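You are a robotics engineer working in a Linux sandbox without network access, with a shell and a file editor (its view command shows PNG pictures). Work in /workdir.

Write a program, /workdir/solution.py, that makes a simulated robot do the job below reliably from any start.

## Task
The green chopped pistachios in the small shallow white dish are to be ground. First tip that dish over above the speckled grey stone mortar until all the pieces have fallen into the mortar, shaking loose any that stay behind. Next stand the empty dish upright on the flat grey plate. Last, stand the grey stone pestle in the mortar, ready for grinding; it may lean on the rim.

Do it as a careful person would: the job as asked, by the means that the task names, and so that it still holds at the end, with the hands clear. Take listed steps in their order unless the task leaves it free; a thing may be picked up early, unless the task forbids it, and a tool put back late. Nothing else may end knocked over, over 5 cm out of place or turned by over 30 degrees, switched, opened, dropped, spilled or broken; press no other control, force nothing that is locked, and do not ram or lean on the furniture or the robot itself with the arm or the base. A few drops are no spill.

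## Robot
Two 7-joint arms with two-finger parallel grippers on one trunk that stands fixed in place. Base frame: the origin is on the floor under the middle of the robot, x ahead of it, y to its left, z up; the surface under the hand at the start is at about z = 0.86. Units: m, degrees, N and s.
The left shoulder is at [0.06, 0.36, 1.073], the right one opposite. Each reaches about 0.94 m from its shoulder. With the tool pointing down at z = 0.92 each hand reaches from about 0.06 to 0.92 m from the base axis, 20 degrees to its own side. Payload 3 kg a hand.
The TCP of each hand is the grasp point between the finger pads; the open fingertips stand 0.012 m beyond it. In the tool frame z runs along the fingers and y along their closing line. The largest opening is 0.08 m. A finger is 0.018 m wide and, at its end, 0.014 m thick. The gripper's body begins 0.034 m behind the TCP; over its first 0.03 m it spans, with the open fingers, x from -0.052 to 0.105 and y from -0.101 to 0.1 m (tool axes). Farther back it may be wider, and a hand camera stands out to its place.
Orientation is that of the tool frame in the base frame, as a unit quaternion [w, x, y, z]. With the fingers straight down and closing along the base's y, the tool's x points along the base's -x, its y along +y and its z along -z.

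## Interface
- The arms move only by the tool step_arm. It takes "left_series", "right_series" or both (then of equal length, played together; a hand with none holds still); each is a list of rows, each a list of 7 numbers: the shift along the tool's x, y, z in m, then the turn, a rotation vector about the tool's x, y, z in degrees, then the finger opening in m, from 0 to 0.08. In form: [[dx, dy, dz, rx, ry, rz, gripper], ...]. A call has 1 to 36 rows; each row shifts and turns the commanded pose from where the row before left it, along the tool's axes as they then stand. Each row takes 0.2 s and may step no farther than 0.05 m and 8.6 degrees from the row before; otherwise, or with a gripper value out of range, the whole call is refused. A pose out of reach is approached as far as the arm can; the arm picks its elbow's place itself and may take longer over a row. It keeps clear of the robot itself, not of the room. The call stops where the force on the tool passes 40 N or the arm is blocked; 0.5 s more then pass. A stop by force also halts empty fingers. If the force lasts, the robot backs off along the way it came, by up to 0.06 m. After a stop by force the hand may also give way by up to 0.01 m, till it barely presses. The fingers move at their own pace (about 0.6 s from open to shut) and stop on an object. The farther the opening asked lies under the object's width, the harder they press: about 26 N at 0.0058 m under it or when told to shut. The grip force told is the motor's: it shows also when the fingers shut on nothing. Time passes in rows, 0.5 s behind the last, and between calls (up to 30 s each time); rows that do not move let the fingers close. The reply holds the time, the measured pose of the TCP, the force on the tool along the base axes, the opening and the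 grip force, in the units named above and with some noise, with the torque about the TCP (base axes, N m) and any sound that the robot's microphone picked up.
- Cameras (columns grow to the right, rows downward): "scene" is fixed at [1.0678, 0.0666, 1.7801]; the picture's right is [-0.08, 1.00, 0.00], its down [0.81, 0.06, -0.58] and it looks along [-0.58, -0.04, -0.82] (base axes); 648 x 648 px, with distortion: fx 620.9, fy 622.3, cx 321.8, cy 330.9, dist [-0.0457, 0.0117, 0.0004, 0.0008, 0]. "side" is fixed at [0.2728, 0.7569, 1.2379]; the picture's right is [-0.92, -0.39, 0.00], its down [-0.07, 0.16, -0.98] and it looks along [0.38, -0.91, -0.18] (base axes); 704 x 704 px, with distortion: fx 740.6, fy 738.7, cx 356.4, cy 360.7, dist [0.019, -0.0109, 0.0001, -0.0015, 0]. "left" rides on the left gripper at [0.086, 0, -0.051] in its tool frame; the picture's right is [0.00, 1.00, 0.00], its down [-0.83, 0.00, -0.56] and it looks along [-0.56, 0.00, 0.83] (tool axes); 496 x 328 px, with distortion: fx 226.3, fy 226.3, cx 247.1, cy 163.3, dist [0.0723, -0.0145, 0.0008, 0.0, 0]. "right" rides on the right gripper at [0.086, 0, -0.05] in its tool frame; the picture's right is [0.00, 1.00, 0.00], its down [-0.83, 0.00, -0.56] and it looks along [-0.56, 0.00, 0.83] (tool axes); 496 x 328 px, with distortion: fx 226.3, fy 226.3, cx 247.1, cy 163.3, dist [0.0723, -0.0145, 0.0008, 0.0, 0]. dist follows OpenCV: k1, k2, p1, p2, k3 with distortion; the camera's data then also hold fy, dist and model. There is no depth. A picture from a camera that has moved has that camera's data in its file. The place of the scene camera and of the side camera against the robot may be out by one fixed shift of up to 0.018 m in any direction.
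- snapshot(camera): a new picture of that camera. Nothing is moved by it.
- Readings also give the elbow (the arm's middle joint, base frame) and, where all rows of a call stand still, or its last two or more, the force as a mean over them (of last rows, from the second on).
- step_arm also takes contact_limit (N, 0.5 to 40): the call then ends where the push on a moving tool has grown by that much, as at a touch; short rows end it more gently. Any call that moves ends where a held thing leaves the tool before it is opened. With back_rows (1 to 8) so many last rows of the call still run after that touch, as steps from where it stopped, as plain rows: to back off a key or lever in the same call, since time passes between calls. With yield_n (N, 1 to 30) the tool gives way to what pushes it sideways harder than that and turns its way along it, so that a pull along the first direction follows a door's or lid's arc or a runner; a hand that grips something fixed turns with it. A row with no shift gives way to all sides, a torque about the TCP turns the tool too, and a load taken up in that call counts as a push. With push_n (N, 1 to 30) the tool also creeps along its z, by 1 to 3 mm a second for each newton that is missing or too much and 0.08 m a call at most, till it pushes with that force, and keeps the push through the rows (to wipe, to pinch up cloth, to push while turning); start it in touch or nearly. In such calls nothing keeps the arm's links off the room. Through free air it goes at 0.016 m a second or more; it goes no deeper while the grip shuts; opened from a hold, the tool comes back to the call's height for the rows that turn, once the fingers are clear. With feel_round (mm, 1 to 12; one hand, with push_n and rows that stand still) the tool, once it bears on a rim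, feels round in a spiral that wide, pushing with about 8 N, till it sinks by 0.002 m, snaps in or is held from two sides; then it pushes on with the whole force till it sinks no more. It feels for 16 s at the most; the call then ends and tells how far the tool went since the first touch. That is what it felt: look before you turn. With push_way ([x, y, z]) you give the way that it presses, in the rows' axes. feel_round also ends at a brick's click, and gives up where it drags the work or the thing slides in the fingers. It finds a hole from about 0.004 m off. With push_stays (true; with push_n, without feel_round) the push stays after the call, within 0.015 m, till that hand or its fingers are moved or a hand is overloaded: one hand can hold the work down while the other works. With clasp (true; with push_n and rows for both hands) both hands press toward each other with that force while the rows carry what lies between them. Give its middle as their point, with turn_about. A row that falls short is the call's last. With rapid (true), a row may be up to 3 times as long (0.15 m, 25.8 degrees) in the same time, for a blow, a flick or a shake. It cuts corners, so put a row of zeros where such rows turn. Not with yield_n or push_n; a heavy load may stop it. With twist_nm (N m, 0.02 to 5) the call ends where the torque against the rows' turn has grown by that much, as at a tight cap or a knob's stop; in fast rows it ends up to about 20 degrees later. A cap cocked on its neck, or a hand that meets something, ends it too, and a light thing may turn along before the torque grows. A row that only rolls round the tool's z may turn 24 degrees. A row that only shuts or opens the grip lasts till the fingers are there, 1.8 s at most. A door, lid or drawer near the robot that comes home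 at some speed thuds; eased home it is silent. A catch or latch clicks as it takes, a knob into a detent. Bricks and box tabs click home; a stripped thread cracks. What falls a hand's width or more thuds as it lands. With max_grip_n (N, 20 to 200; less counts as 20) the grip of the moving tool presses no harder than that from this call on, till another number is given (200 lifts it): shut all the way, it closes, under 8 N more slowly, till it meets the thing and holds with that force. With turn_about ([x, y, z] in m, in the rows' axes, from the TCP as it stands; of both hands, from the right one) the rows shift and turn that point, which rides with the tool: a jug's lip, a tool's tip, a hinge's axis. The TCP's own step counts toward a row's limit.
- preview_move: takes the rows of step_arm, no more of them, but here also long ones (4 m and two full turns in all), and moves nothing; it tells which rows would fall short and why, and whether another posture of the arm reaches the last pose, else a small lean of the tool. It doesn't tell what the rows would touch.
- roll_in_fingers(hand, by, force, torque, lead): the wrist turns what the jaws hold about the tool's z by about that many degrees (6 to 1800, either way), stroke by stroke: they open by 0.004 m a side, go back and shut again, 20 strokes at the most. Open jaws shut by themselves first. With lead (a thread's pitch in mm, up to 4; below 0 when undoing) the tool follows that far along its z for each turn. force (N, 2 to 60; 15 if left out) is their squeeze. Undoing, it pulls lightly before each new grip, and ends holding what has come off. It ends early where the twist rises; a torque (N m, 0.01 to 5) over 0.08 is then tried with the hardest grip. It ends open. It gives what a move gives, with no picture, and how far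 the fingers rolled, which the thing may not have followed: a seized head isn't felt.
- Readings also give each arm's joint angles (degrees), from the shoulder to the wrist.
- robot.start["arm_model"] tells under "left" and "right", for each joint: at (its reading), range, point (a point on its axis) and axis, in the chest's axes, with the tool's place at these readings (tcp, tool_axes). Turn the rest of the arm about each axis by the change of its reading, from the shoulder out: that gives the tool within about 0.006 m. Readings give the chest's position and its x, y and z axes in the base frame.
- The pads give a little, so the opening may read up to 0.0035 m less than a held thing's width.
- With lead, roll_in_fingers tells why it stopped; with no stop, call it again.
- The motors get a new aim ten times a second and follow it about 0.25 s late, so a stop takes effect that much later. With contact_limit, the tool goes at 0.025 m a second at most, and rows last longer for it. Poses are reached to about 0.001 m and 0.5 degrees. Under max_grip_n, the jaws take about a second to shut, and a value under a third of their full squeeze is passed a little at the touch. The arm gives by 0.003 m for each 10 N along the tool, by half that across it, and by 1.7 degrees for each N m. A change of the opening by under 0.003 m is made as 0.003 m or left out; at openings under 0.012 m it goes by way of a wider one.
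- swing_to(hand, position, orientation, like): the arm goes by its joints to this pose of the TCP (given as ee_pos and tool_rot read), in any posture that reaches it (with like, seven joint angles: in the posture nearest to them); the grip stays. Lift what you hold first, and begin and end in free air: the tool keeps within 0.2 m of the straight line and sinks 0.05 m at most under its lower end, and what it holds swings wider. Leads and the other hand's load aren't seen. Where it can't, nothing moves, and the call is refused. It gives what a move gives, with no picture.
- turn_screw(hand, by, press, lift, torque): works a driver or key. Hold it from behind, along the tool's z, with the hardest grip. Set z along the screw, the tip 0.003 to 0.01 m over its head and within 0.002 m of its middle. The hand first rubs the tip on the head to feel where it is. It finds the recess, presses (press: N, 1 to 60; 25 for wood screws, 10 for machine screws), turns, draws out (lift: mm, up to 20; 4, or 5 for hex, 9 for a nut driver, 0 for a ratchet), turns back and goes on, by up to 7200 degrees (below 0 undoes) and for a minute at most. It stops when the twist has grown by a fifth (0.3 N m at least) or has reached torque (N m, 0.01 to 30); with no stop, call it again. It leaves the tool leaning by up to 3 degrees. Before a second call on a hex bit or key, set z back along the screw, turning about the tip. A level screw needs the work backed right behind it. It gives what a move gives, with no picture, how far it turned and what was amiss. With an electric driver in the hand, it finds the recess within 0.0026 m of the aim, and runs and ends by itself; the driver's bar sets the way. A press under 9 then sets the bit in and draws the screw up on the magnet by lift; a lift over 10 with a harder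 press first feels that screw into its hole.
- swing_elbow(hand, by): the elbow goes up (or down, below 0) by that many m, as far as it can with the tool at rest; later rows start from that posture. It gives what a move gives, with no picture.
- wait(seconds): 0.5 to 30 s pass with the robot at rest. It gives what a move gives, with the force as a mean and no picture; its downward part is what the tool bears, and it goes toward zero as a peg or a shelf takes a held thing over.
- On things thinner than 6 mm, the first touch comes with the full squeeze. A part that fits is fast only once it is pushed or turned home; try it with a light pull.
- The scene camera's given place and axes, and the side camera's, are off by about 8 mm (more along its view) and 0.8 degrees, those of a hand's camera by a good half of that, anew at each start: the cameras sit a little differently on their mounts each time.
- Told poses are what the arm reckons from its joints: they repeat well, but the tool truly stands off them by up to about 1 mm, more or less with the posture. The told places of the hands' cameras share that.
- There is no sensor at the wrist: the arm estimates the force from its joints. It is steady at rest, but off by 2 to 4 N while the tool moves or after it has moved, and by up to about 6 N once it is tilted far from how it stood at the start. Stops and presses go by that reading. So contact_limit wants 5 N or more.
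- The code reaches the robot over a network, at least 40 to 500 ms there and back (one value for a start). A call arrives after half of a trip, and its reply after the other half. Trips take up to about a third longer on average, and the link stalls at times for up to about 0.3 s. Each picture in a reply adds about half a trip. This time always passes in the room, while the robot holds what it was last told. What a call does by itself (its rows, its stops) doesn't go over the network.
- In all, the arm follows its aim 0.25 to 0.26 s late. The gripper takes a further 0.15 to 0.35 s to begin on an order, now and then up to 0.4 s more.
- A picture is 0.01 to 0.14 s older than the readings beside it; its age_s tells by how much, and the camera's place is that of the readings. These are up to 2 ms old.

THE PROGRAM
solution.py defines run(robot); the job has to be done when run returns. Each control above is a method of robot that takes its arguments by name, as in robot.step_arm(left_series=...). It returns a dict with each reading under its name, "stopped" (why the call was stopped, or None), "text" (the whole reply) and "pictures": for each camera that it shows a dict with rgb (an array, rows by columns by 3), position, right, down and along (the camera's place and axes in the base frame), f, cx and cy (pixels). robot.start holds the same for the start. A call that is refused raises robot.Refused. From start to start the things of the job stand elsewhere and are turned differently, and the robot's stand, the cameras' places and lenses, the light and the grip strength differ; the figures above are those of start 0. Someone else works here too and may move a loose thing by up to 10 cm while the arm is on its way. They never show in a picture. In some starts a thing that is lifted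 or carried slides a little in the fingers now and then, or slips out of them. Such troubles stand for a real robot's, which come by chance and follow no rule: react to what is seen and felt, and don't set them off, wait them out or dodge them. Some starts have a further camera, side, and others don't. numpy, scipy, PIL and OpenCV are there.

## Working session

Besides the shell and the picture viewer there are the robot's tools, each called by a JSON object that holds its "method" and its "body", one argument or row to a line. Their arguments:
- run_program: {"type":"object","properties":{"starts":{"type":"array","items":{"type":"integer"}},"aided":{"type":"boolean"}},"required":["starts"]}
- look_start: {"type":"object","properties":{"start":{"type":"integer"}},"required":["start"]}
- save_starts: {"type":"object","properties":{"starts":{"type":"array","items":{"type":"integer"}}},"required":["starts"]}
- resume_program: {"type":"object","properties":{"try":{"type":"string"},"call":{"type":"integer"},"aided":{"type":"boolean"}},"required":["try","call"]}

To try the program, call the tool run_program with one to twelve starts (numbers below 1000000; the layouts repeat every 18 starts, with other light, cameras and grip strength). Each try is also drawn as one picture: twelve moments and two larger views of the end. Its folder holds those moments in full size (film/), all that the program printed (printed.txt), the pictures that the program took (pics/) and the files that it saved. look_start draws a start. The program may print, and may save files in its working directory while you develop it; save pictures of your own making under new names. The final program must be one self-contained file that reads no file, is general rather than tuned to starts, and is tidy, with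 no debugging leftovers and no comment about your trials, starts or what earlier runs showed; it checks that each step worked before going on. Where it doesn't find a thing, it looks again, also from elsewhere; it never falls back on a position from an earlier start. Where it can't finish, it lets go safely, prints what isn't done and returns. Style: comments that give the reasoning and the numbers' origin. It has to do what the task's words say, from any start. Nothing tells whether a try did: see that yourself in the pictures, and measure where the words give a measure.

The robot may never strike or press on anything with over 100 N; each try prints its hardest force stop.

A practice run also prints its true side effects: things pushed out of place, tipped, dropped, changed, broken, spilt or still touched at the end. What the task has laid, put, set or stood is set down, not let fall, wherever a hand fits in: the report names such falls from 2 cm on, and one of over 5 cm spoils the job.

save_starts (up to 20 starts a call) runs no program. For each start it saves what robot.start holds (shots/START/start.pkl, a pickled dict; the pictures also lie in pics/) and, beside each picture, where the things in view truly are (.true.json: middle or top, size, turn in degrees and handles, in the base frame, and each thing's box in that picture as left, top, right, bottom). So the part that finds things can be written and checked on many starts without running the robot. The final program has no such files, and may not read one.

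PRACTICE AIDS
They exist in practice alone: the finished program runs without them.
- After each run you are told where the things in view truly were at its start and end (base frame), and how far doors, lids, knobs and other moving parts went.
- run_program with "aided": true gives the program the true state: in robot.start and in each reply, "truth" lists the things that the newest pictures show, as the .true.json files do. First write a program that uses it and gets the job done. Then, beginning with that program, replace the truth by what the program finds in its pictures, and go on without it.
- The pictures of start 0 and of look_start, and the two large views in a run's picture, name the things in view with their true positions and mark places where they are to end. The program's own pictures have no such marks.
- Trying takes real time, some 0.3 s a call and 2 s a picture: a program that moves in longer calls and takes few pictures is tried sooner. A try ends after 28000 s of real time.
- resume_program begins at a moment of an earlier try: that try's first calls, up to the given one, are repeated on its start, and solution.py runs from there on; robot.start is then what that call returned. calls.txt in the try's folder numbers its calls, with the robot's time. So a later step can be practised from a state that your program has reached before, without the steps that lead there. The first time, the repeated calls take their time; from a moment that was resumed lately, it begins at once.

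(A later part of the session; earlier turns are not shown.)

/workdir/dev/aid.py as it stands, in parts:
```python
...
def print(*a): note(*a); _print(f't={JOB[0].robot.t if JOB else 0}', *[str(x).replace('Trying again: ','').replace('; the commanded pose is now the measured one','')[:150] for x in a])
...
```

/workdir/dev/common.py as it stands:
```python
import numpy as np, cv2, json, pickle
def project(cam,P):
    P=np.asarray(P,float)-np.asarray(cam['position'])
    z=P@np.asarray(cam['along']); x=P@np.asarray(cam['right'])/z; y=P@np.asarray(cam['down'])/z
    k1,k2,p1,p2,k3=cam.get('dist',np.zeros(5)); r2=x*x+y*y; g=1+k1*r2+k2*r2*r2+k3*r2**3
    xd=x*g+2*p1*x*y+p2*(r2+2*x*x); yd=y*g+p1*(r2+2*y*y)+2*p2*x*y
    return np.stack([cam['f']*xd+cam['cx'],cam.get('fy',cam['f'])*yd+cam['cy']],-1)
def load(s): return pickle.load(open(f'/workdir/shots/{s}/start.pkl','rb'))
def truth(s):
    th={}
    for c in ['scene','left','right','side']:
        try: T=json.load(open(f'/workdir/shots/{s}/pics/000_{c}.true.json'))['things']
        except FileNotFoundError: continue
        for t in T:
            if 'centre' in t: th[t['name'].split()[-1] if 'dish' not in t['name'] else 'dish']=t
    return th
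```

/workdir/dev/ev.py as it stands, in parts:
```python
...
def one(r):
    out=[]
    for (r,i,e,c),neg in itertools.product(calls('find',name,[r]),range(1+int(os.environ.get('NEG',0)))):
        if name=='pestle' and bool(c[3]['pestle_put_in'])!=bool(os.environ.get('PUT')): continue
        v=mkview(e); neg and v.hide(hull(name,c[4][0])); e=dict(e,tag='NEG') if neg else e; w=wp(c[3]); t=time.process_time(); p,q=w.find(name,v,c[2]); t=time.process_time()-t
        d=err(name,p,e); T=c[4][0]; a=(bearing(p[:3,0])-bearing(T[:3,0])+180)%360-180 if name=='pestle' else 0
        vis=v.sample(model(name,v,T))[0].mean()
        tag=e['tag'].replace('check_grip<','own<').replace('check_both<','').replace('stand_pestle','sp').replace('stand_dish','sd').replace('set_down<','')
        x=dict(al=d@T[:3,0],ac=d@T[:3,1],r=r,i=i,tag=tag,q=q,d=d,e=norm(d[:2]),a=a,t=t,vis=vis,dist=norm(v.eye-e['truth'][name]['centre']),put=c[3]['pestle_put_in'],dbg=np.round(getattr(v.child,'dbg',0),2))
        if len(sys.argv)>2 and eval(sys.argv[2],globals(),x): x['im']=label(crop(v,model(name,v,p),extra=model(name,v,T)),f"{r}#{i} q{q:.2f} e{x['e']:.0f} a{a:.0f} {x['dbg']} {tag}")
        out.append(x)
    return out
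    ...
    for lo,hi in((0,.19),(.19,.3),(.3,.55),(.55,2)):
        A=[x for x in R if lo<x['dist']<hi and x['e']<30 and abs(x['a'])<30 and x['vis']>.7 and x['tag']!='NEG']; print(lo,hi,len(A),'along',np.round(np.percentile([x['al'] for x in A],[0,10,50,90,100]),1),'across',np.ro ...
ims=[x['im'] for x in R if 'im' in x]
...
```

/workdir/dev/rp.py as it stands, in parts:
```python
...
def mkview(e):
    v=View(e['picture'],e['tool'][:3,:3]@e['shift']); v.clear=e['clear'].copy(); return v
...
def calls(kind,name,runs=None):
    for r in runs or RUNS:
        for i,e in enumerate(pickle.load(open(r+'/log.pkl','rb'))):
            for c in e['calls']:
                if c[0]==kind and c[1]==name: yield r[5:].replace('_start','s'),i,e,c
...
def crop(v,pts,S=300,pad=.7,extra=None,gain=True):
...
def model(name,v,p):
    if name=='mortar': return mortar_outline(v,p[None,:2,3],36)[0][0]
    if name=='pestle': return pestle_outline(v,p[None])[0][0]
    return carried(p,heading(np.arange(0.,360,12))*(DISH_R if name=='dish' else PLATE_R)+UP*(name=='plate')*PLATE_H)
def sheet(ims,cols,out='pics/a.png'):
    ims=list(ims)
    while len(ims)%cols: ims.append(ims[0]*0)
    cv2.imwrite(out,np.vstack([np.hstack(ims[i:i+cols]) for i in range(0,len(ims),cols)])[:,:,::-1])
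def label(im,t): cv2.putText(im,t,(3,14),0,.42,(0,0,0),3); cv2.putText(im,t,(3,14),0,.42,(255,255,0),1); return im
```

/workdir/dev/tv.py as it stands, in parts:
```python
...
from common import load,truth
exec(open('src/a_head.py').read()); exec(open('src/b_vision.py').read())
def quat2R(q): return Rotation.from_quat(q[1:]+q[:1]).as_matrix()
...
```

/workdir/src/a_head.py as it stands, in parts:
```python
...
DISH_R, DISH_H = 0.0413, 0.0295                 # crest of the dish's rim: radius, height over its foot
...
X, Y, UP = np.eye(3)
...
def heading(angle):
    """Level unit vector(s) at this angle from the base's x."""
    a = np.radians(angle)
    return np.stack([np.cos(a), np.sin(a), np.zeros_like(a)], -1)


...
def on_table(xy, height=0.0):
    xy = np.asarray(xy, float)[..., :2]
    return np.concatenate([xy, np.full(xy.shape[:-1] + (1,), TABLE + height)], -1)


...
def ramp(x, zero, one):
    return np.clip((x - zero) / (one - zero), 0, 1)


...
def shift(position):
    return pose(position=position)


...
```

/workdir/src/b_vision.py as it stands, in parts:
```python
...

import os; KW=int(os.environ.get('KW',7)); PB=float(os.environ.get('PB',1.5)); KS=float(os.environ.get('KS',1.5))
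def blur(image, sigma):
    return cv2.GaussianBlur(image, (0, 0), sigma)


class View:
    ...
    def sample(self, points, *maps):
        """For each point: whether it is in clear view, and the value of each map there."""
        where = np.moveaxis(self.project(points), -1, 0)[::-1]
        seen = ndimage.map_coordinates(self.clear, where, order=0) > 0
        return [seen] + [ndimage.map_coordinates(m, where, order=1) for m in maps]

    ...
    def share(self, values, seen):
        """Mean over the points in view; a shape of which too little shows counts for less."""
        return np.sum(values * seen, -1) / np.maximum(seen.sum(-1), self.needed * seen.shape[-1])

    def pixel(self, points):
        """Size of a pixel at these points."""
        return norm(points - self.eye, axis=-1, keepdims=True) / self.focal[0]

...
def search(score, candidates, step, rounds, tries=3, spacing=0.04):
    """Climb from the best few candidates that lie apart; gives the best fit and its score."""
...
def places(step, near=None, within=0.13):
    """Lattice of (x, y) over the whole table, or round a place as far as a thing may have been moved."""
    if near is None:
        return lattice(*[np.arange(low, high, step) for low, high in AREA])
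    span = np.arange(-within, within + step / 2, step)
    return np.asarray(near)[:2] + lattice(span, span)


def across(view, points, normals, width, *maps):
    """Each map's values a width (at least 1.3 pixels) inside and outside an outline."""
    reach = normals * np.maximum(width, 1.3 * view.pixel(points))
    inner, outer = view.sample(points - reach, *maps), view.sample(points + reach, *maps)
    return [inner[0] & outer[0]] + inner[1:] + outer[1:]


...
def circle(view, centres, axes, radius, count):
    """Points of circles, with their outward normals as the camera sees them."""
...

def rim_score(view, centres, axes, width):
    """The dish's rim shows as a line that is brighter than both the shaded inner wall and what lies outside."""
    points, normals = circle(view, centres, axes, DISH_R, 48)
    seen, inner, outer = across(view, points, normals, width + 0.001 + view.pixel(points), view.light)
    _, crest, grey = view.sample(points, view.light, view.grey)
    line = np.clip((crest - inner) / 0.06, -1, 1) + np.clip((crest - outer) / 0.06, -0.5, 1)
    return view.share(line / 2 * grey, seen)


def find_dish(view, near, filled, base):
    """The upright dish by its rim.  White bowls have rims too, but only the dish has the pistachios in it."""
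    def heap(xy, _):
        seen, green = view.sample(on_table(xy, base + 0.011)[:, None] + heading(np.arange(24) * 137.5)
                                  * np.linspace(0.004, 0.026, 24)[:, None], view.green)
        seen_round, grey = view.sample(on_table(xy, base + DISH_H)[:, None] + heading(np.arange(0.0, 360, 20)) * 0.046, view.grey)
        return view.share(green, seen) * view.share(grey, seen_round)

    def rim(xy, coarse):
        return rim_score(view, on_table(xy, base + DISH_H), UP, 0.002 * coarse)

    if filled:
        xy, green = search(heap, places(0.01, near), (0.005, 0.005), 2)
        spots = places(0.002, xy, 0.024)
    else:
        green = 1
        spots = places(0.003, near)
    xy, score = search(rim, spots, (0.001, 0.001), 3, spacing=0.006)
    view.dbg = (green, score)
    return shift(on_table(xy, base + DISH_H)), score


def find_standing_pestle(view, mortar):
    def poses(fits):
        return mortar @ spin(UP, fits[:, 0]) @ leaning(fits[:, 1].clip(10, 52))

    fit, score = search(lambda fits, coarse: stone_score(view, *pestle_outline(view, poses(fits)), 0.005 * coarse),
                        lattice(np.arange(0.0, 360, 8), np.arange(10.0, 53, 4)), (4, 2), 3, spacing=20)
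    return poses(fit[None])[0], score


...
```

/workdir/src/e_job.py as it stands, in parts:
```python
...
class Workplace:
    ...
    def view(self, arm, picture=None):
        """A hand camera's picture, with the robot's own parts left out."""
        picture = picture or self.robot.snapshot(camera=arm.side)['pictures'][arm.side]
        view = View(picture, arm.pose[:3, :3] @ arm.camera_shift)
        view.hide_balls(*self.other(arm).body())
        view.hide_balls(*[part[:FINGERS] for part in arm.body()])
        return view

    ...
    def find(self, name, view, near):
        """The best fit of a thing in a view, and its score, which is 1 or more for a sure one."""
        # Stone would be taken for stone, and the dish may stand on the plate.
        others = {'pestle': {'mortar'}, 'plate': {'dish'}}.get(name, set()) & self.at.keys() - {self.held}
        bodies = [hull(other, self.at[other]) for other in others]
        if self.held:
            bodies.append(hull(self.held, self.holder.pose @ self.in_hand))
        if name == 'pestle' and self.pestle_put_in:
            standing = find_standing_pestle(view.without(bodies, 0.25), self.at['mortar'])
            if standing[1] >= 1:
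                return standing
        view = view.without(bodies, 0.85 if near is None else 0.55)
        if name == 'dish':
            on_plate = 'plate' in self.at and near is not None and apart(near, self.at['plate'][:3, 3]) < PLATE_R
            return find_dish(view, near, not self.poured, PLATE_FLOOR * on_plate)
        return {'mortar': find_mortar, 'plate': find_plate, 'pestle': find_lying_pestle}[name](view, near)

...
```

```bash
cd /workdir && python3 - <<'E'
s=open('src/b_vision.py').read()
a=s.index('def rim_score('); b=s.index('def find_dish(')
s=s[:a]+'''def rim_score(view, centres, axes, width):
    """The dish's rim shows as a line that is brighter than both the shaded inner wall and what lies outside."""
    points, normals = circle(view, centres, axes, RR, 60)
    seen, inner, outer = across(view, points, normals, width + RW + view.pixel(points), view.light)
    _, crest, grey = view.sample(points, view.light, view.grey)
    return view.share((np.tanh((crest - inner) / RS) + np.tanh((crest - outer) / RS)) / 2 * grey, seen)


'''+s[b:]
s=s.replace("KS=float(","RR,RW,RS=eval(os.environ.get('R','.041,.002,.04')); KS=float(")
s=s.replace("    view.dbg = (green, score)\n","    view.dbg = (green if filled else 0.02, score)\n")
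open('src/b_vision.py','w').write(s)
s=open('src/e_job.py').read()
s=s.replace("0.85 if near is None else 0.55","0.85 if near is None or name == 'dish' else 0.55")
open('src/e_job.py','w').write(s)
s=open('dev/ev.py').read()
s=s.replace("e=dict(e,tag='NEG') if neg else e","e=dict(e,tag='NEG'+str(c[3]['poured'] if name=='dish' else '')) if neg else e").replace("x['tag']!='NEG'","x['tag'][:3]!='NEG'")
open('dev/ev.py','w').write(s)
E
export OMP_NUM_THREADS=1 NEG=1 KW=9 RUNS="015 016 024"; for R in .041,.002,.04 .0405,.002,.04 .041,.001,.03 .0415,.0025,.06  .041,.003,.06; do export R; echo $R; python3 dev/ev.py dish | grep -v NEGF; done
```

```text
.041,.002,.04
NEGTrue                good 0 q e | bad 52 (vis 0) q[0.3  0.31 0.32] cpu 0.3
locate                 good 25 q[0.38 0.47 0.6 ] e[ 2.8  8.3 10.3] | bad 13 (vis 0) q[0.27 0.3  0.31] cpu 0.3
sd                     good 18 q[0.48 0.5  0.62] e[2.8 4.6 4.9] | bad 0 (vis 0) q[] cpu 0.3
survey                 good 33 q[0.38 0.42 0.47] e[ 5.1  9.1 13.5] | bad 3 (vis 0) q[0.31 0.38 0.52] cpu 0.1
take<pour              good 40 q[0.42 0.45 0.71] e[1.3 2.6 3.3] | bad 0 (vis 0) q[] cpu 0.1
.0405,.002,.04
NEGTrue                good 0 q e | bad 52 (vis 0) q[0.3  0.31 0.32] cpu 0.3
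locate                 good 25 q[0.43 0.53 0.73] e[2.8 5.9 9.5] | bad 13 (vis 0) q[0.27 0.3  0.32] cpu 0.3
sd                     good 18 q[0.63 0.75 0.91] e[2.6 4.1 4.7] | bad 0 (vis 0) q[] cpu 0.4
survey                 good 34 q[0.38 0.4  0.45] e[ 5.6 10.7 13.7] | bad 2 (vis 0) q[0.33 0.51] cpu 0.1
take<pour              good 40 q[0.42 0.44 0.64] e[1.5 3.1 3.6] | bad 0 (vis 0) q[] cpu 0.1
.041,.001,.03
NEGTrue                good 0 q e | bad 52 (vis 0) q[0.28 0.29 0.29] cpu 0.3
locate                 good 25 q[0.36 0.46 0.53] e[ 2.5  8.6 12.2] | bad 13 (vis 0) q[0.26 0.28 0.29] cpu 0.3
sd                     good 18 q[0.42 0.48 0.54] e[3.1 4.4 5.3] | bad 0 (vis 0) q[] cpu 0.3
survey                 good 34 q[0.36 0.41 0.47] e[ 6.  10.4 13.9] | bad 2 (vis 0) q[0.34 0.52] cpu 0.1
take<pour              good 40 q[0.42 0.46 0.71] e[1.3 2.8 3.3] | bad 0 (vis 0) q[] cpu 0.1
.0415,.0025,.06
NEGTrue                good 0 q e | bad 52 (vis 0) q[0.28 0.3  0.31] cpu 0.4
locate                 good 25 q[0.33 0.41 0.49] e[ 2.7  8.5 12. ] | bad 13 (vis 0) q[0.26 0.28 0.3 ] cpu 0.4
sd                     good 16 q[0.35 0.37 0.45] e[3.2 5.1 5.7] | bad 2 (vis 2) q[0.22 0.23] cpu 0.3
survey                 good 34 q[0.37 0.42 0.5 ] e[ 5.6  8.2 11.4] | bad 2 (vis 0) q[0.3  0.52] cpu 0.1
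take<pour              good 40 q[0.44 0.51 0.72] e[1.5 2.5 3.5] | bad 0 (vis 0) q[] cpu 0.1
.041,.003,.06
NEGTrue                good 0 q e | bad 52 (vis 0) q[0.29 0.32 0.33] cpu 0.4
locate                 good 25 q[0.37 0.47 0.62] e[ 2.8  7.9 10.3] | bad 13 (vis 0) q[0.27 0.28 0.32] cpu 0.4
sd                     good 18 q[0.48 0.5  0.66] e[2.7 4.  4.6] | bad 0 (vis 0) q[] cpu 0.4
survey                 good 34 q[0.37 0.41 0.47] e[ 5.4  8.9 12.1] | bad 2 (vis 0) q[0.32 0.51] cpu 0.1
take<pour              good 40 q[0.42 0.46 0.69] e[1.3 2.6 3.8] | bad 0 (vis 0) q[] cpu 0.1
```

```bash
cd /workdir && python3 - <<'E'
s=open('src/b_vision.py').read()
s=s.replace("""    return view.share((np.tanh((crest - inner) / RS) + np.tanh((crest - outer) / RS)) / 2 * grey, seen)
""","""    # Contrast is averaged along the rim first, so that grain does not count.
    line = [np.tanh(ndimage.uniform_filter1d((crest - side) * seen, 7, mode='wrap') / RS) for side in (inner, outer)]
    return view.share((line[0] + line[1]) / 2 * grey, seen)
""")
open('src/b_vision.py','w').write(s)
E
export OMP_NUM_THREADS=1 NEG=1 KW=9 RUNS="015 016 024"; for R in .0407,.003,.05 .0407,.002,.03 .0407,.004,.08; do export R; echo $R; python3 dev/ev.py dish "tag=='NEGTrue' and q>.27"; done
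```

```text
.0407,.003,.05
NEGFalse               good 0 q e | bad 80 (vis 0) q[0.55 0.55 0.55] cpu 0.1
NEGTrue                good 0 q e | bad 52 (vis 0) q[0.38 0.4  0.41] cpu 0.4
locate                 good 25 q[0.39 0.52 0.73] e[2.8 5.9 9.4] | bad 13 (vis 0) q[0.36 0.4  0.41] cpu 0.4
sd                     good 18 q[0.58 0.65 0.88] e[2.6 4.  4.5] | bad 0 (vis 0) q[] cpu 0.4
survey                 good 34 q[0.39 0.42 0.46] e[ 5.4  9.1 11.7] | bad 2 (vis 0) q[0.37 0.53] cpu 0.1
take<pour              good 40 q[0.42 0.49 0.7 ] e[1.4 2.8 3.9] | bad 0 (vis 0) q[] cpu 0.1
33 shown
.0407,.002,.03
NEGFalse               good 0 q e | bad 80 (vis 0) q[0.57 0.59 0.6 ] cpu 0.1
NEGTrue                good 0 q e | bad 52 (vis 0) q[0.41 0.42 0.42] cpu 0.4
locate                 good 25 q[0.41 0.51 0.73] e[2.8 6.7 9.5] | bad 13 (vis 0) q[0.36 0.41 0.42] cpu 0.4
sd                     good 18 q[0.55 0.63 0.87] e[2.8 4.  4.2] | bad 0 (vis 0) q[] cpu 0.4
survey                 good 34 q[0.4  0.43 0.48] e[ 5.7 10.4 12.3] | bad 2 (vis 0) q[0.38 0.52] cpu 0.1
take<pour              good 40 q[0.43 0.5  0.71] e[1.5 3.3 3.6] | bad 0 (vis 0) q[] cpu 0.1
38 shown
.0407,.004,.08
NEGFalse               good 0 q e | bad 80 (vis 0) q[0.48 0.48 0.52] cpu 0.1
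NEGTrue                good 0 q e | bad 52 (vis 0) q[0.38 0.38 0.41] cpu 0.3
locate                 good 25 q[0.4  0.51 0.7 ] e[2.9 5.7 9.4] | bad 13 (vis 0) q[0.35 0.36 0.41] cpu 0.3
sd                     good 18 q[0.61 0.66 0.84] e[2.6 3.9 4.5] | bad 0 (vis 0) q[] cpu 0.3
survey                 good 34 q[0.36 0.4  0.46] e[ 5.3  8.7 13. ] | bad 2 (vis 0) q[0.35 0.53] cpu 0.1
take<pour              good 40 q[0.41 0.49 0.68] e[1.5 2.6 4. ] | bad 0 (vis 0) q[] cpu 0.1
29 shown
```

```bash
cd /workdir && export OMP_NUM_THREADS=1 NEG=1 KW=9 RUNS="015 016 024" R=.0407,.003,.05; python3 dev/ev.py dish "(tag=='NEGTrue' and q>.34) or (tag=='locate' and ((e>15 and q>.34) or (e<15 and q<.55)))" | tail -1
```

```text
22 shown
```

View /workdir/pics/a.png

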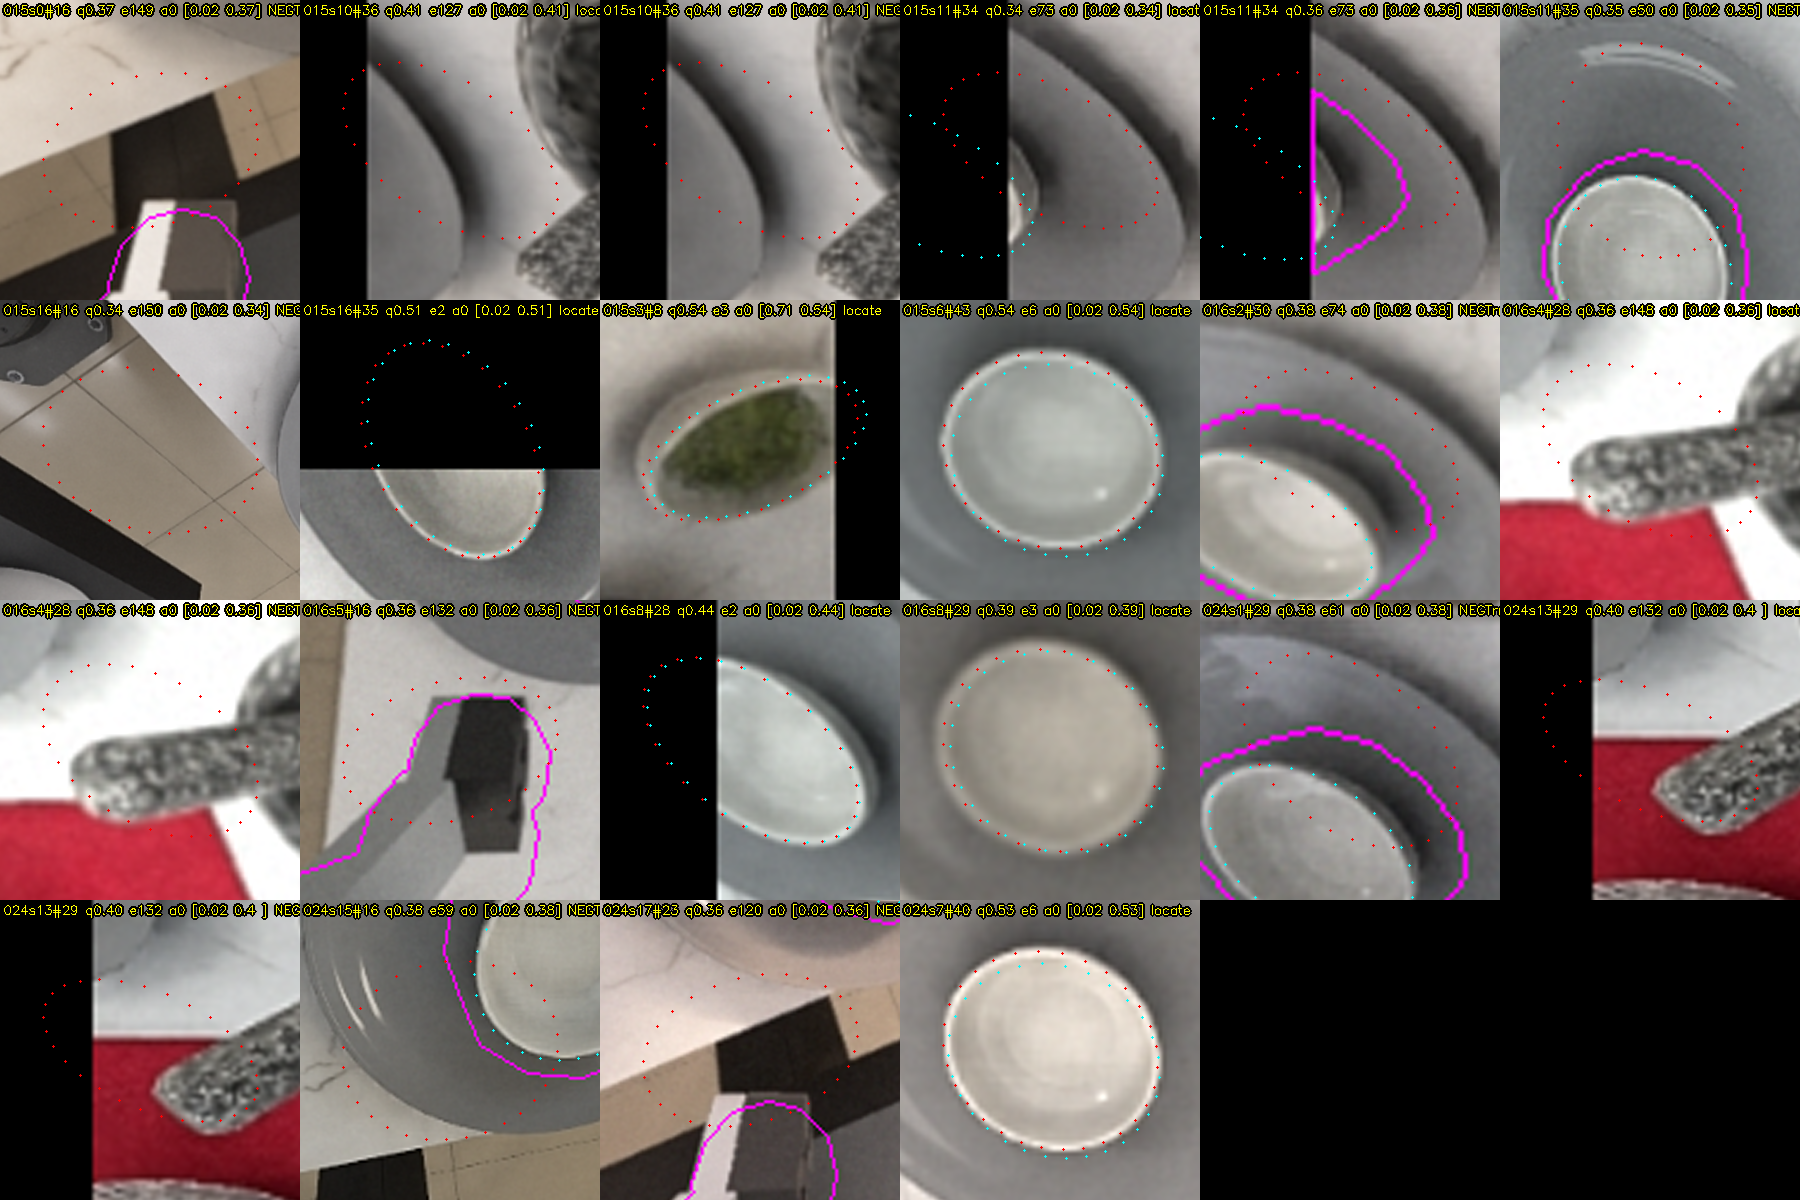

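```bash
cd /workdir && python3 - <<'E'
s=open('src/b_vision.py').read()
a=s.index('def rim_score('); b=s.index('def find_standing_pestle(')
s=s[:a]+'''def find_dish(view, near, filled, base):
    """The upright dish, standing so high over the table.  Bowls have rims too, but no pistachios in them."""
    def heap(xy, _):
        seen, green = view.sample(on_table(xy, base + 0.011)[:, None] + 0.026 * SCATTER, view.green)
        seen_round, grey = view.sample(on_table(xy, base + DISH_H)[:, None] + heading(np.arange(0.0, 360, 20)) * 0.046, view.grey)
        return view.share(green, seen) * view.share(grey, seen_round)

    def rim(xy, coarse):
        """A line that is brighter than both the shaded inner wall and what lies outside."""
        centres = on_table(xy, base + DISH_H)
        points, normals = circle(view, centres, UP, DISH_R - 0.0006, 48)
        seen, inner, outer = across(view, points, normals, 0.002 * coarse + 0.0025 + view.pixel(points), view.light)
        _, crest, grey = view.sample(points, view.light, view.grey)
        line = view.share((np.tanh((crest - inner) / 0.05) + np.tanh((crest - outer) / 0.05)) / 2 * grey, seen)
        if filled:
            return line
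        seen, inside, grey = view.sample(centres[:, None] + 0.033 * SCATTER, view.light, view.grey)
        return line * view.share(ramp(np.abs(inside - np.median(crest, 1, keepdims=True)), 0.45, 0.3) * grey, seen)

    if not filled:
        xy, line = search(rim, places(0.003, near), (0.001, 0.001), 3, spacing=0.006)
        view.dbg = (0.02, line)
        return shift(on_table(xy, base + DISH_H)), line / 0.38
    xy, green = search(heap, places(0.01, near), (0.005, 0.005), 2)
    xy, line = search(rim, places(0.002, xy, 0.024), (0.001, 0.001), 3, spacing=0.006)
    view.dbg = (green, line)
    return shift(on_table(xy, base + DISH_H)), min(green / 0.4, line / 0.3)


'''+s[b:]
s=s.replace("def blur(","SCATTER = heading(np.arange(24) * 137.5) * np.sqrt(np.linspace(0.02, 1, 24))[:, None]      # spread over a unit disc\n\n\ndef blur(",1)
open('src/b_vision.py','w').write(s)
E
export OMP_NUM_THREADS=1 NEG=1 KW=9; python3 dev/ev.py dish
cat > dev/hv.py <<'E'
exec(open('dev/rp.py').read())
name=sys.argv[1]; ims=[]
for r,i,e,c in calls('held',name):
    if r[0]=='S': continue
    v=mkview(e); ims.append(label(crop(v,model(name,v,e['tool']@c[4][0]),pad=.6),f"{r}#{i} {e['tag'][11:]} tilt{e['truth'][name]['tilt']}"))
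print(len(ims)); k=int(sys.argv[2]); sheet(ims[int(sys.argv[3])::k][:24],6)
E
python3 dev/hv.py dish 5 0; cp pics/a.png pics/b.png; RUNS=024 python3 dev/hv.py pestle 1 0
```

```text
NEGFalse               good 0 q e | bad 196 (vis 0) q[0.41 0.41 0.45] cpu 0.1
NEGTrue                good 0 q e | bad 52 (vis 0) q[0.66 0.67 0.7 ] cpu 0.4
locate                 good 24 q[1.04 1.39 1.88] e[2.8 6.1 9.6] | bad 14 (vis 0) q[0.55 0.57 0.67] cpu 0.4
sd                     good 18 q[1.46 1.6  2.17] e[2.7 4.1 4.2] | bad 0 (vis 0) q[] cpu 0.3
shot                   good 112 q[0.43 1.26 1.47] e[ 5.6  9.8 13.6] | bad 4 (vis 2) q[1.09 1.35 1.69] cpu 0.1
survey                 good 34 q[0.49 1.31 1.47] e[ 5.7  9.6 12.1] | bad 2 (vis 0) q[0.29 1.09] cpu 0.1
take<pour              good 40 q[1.4  1.45 2.2 ] e[1.3 2.9 3.5] | bad 0 (vis 0) q[] cpu 0.1
132
18
```

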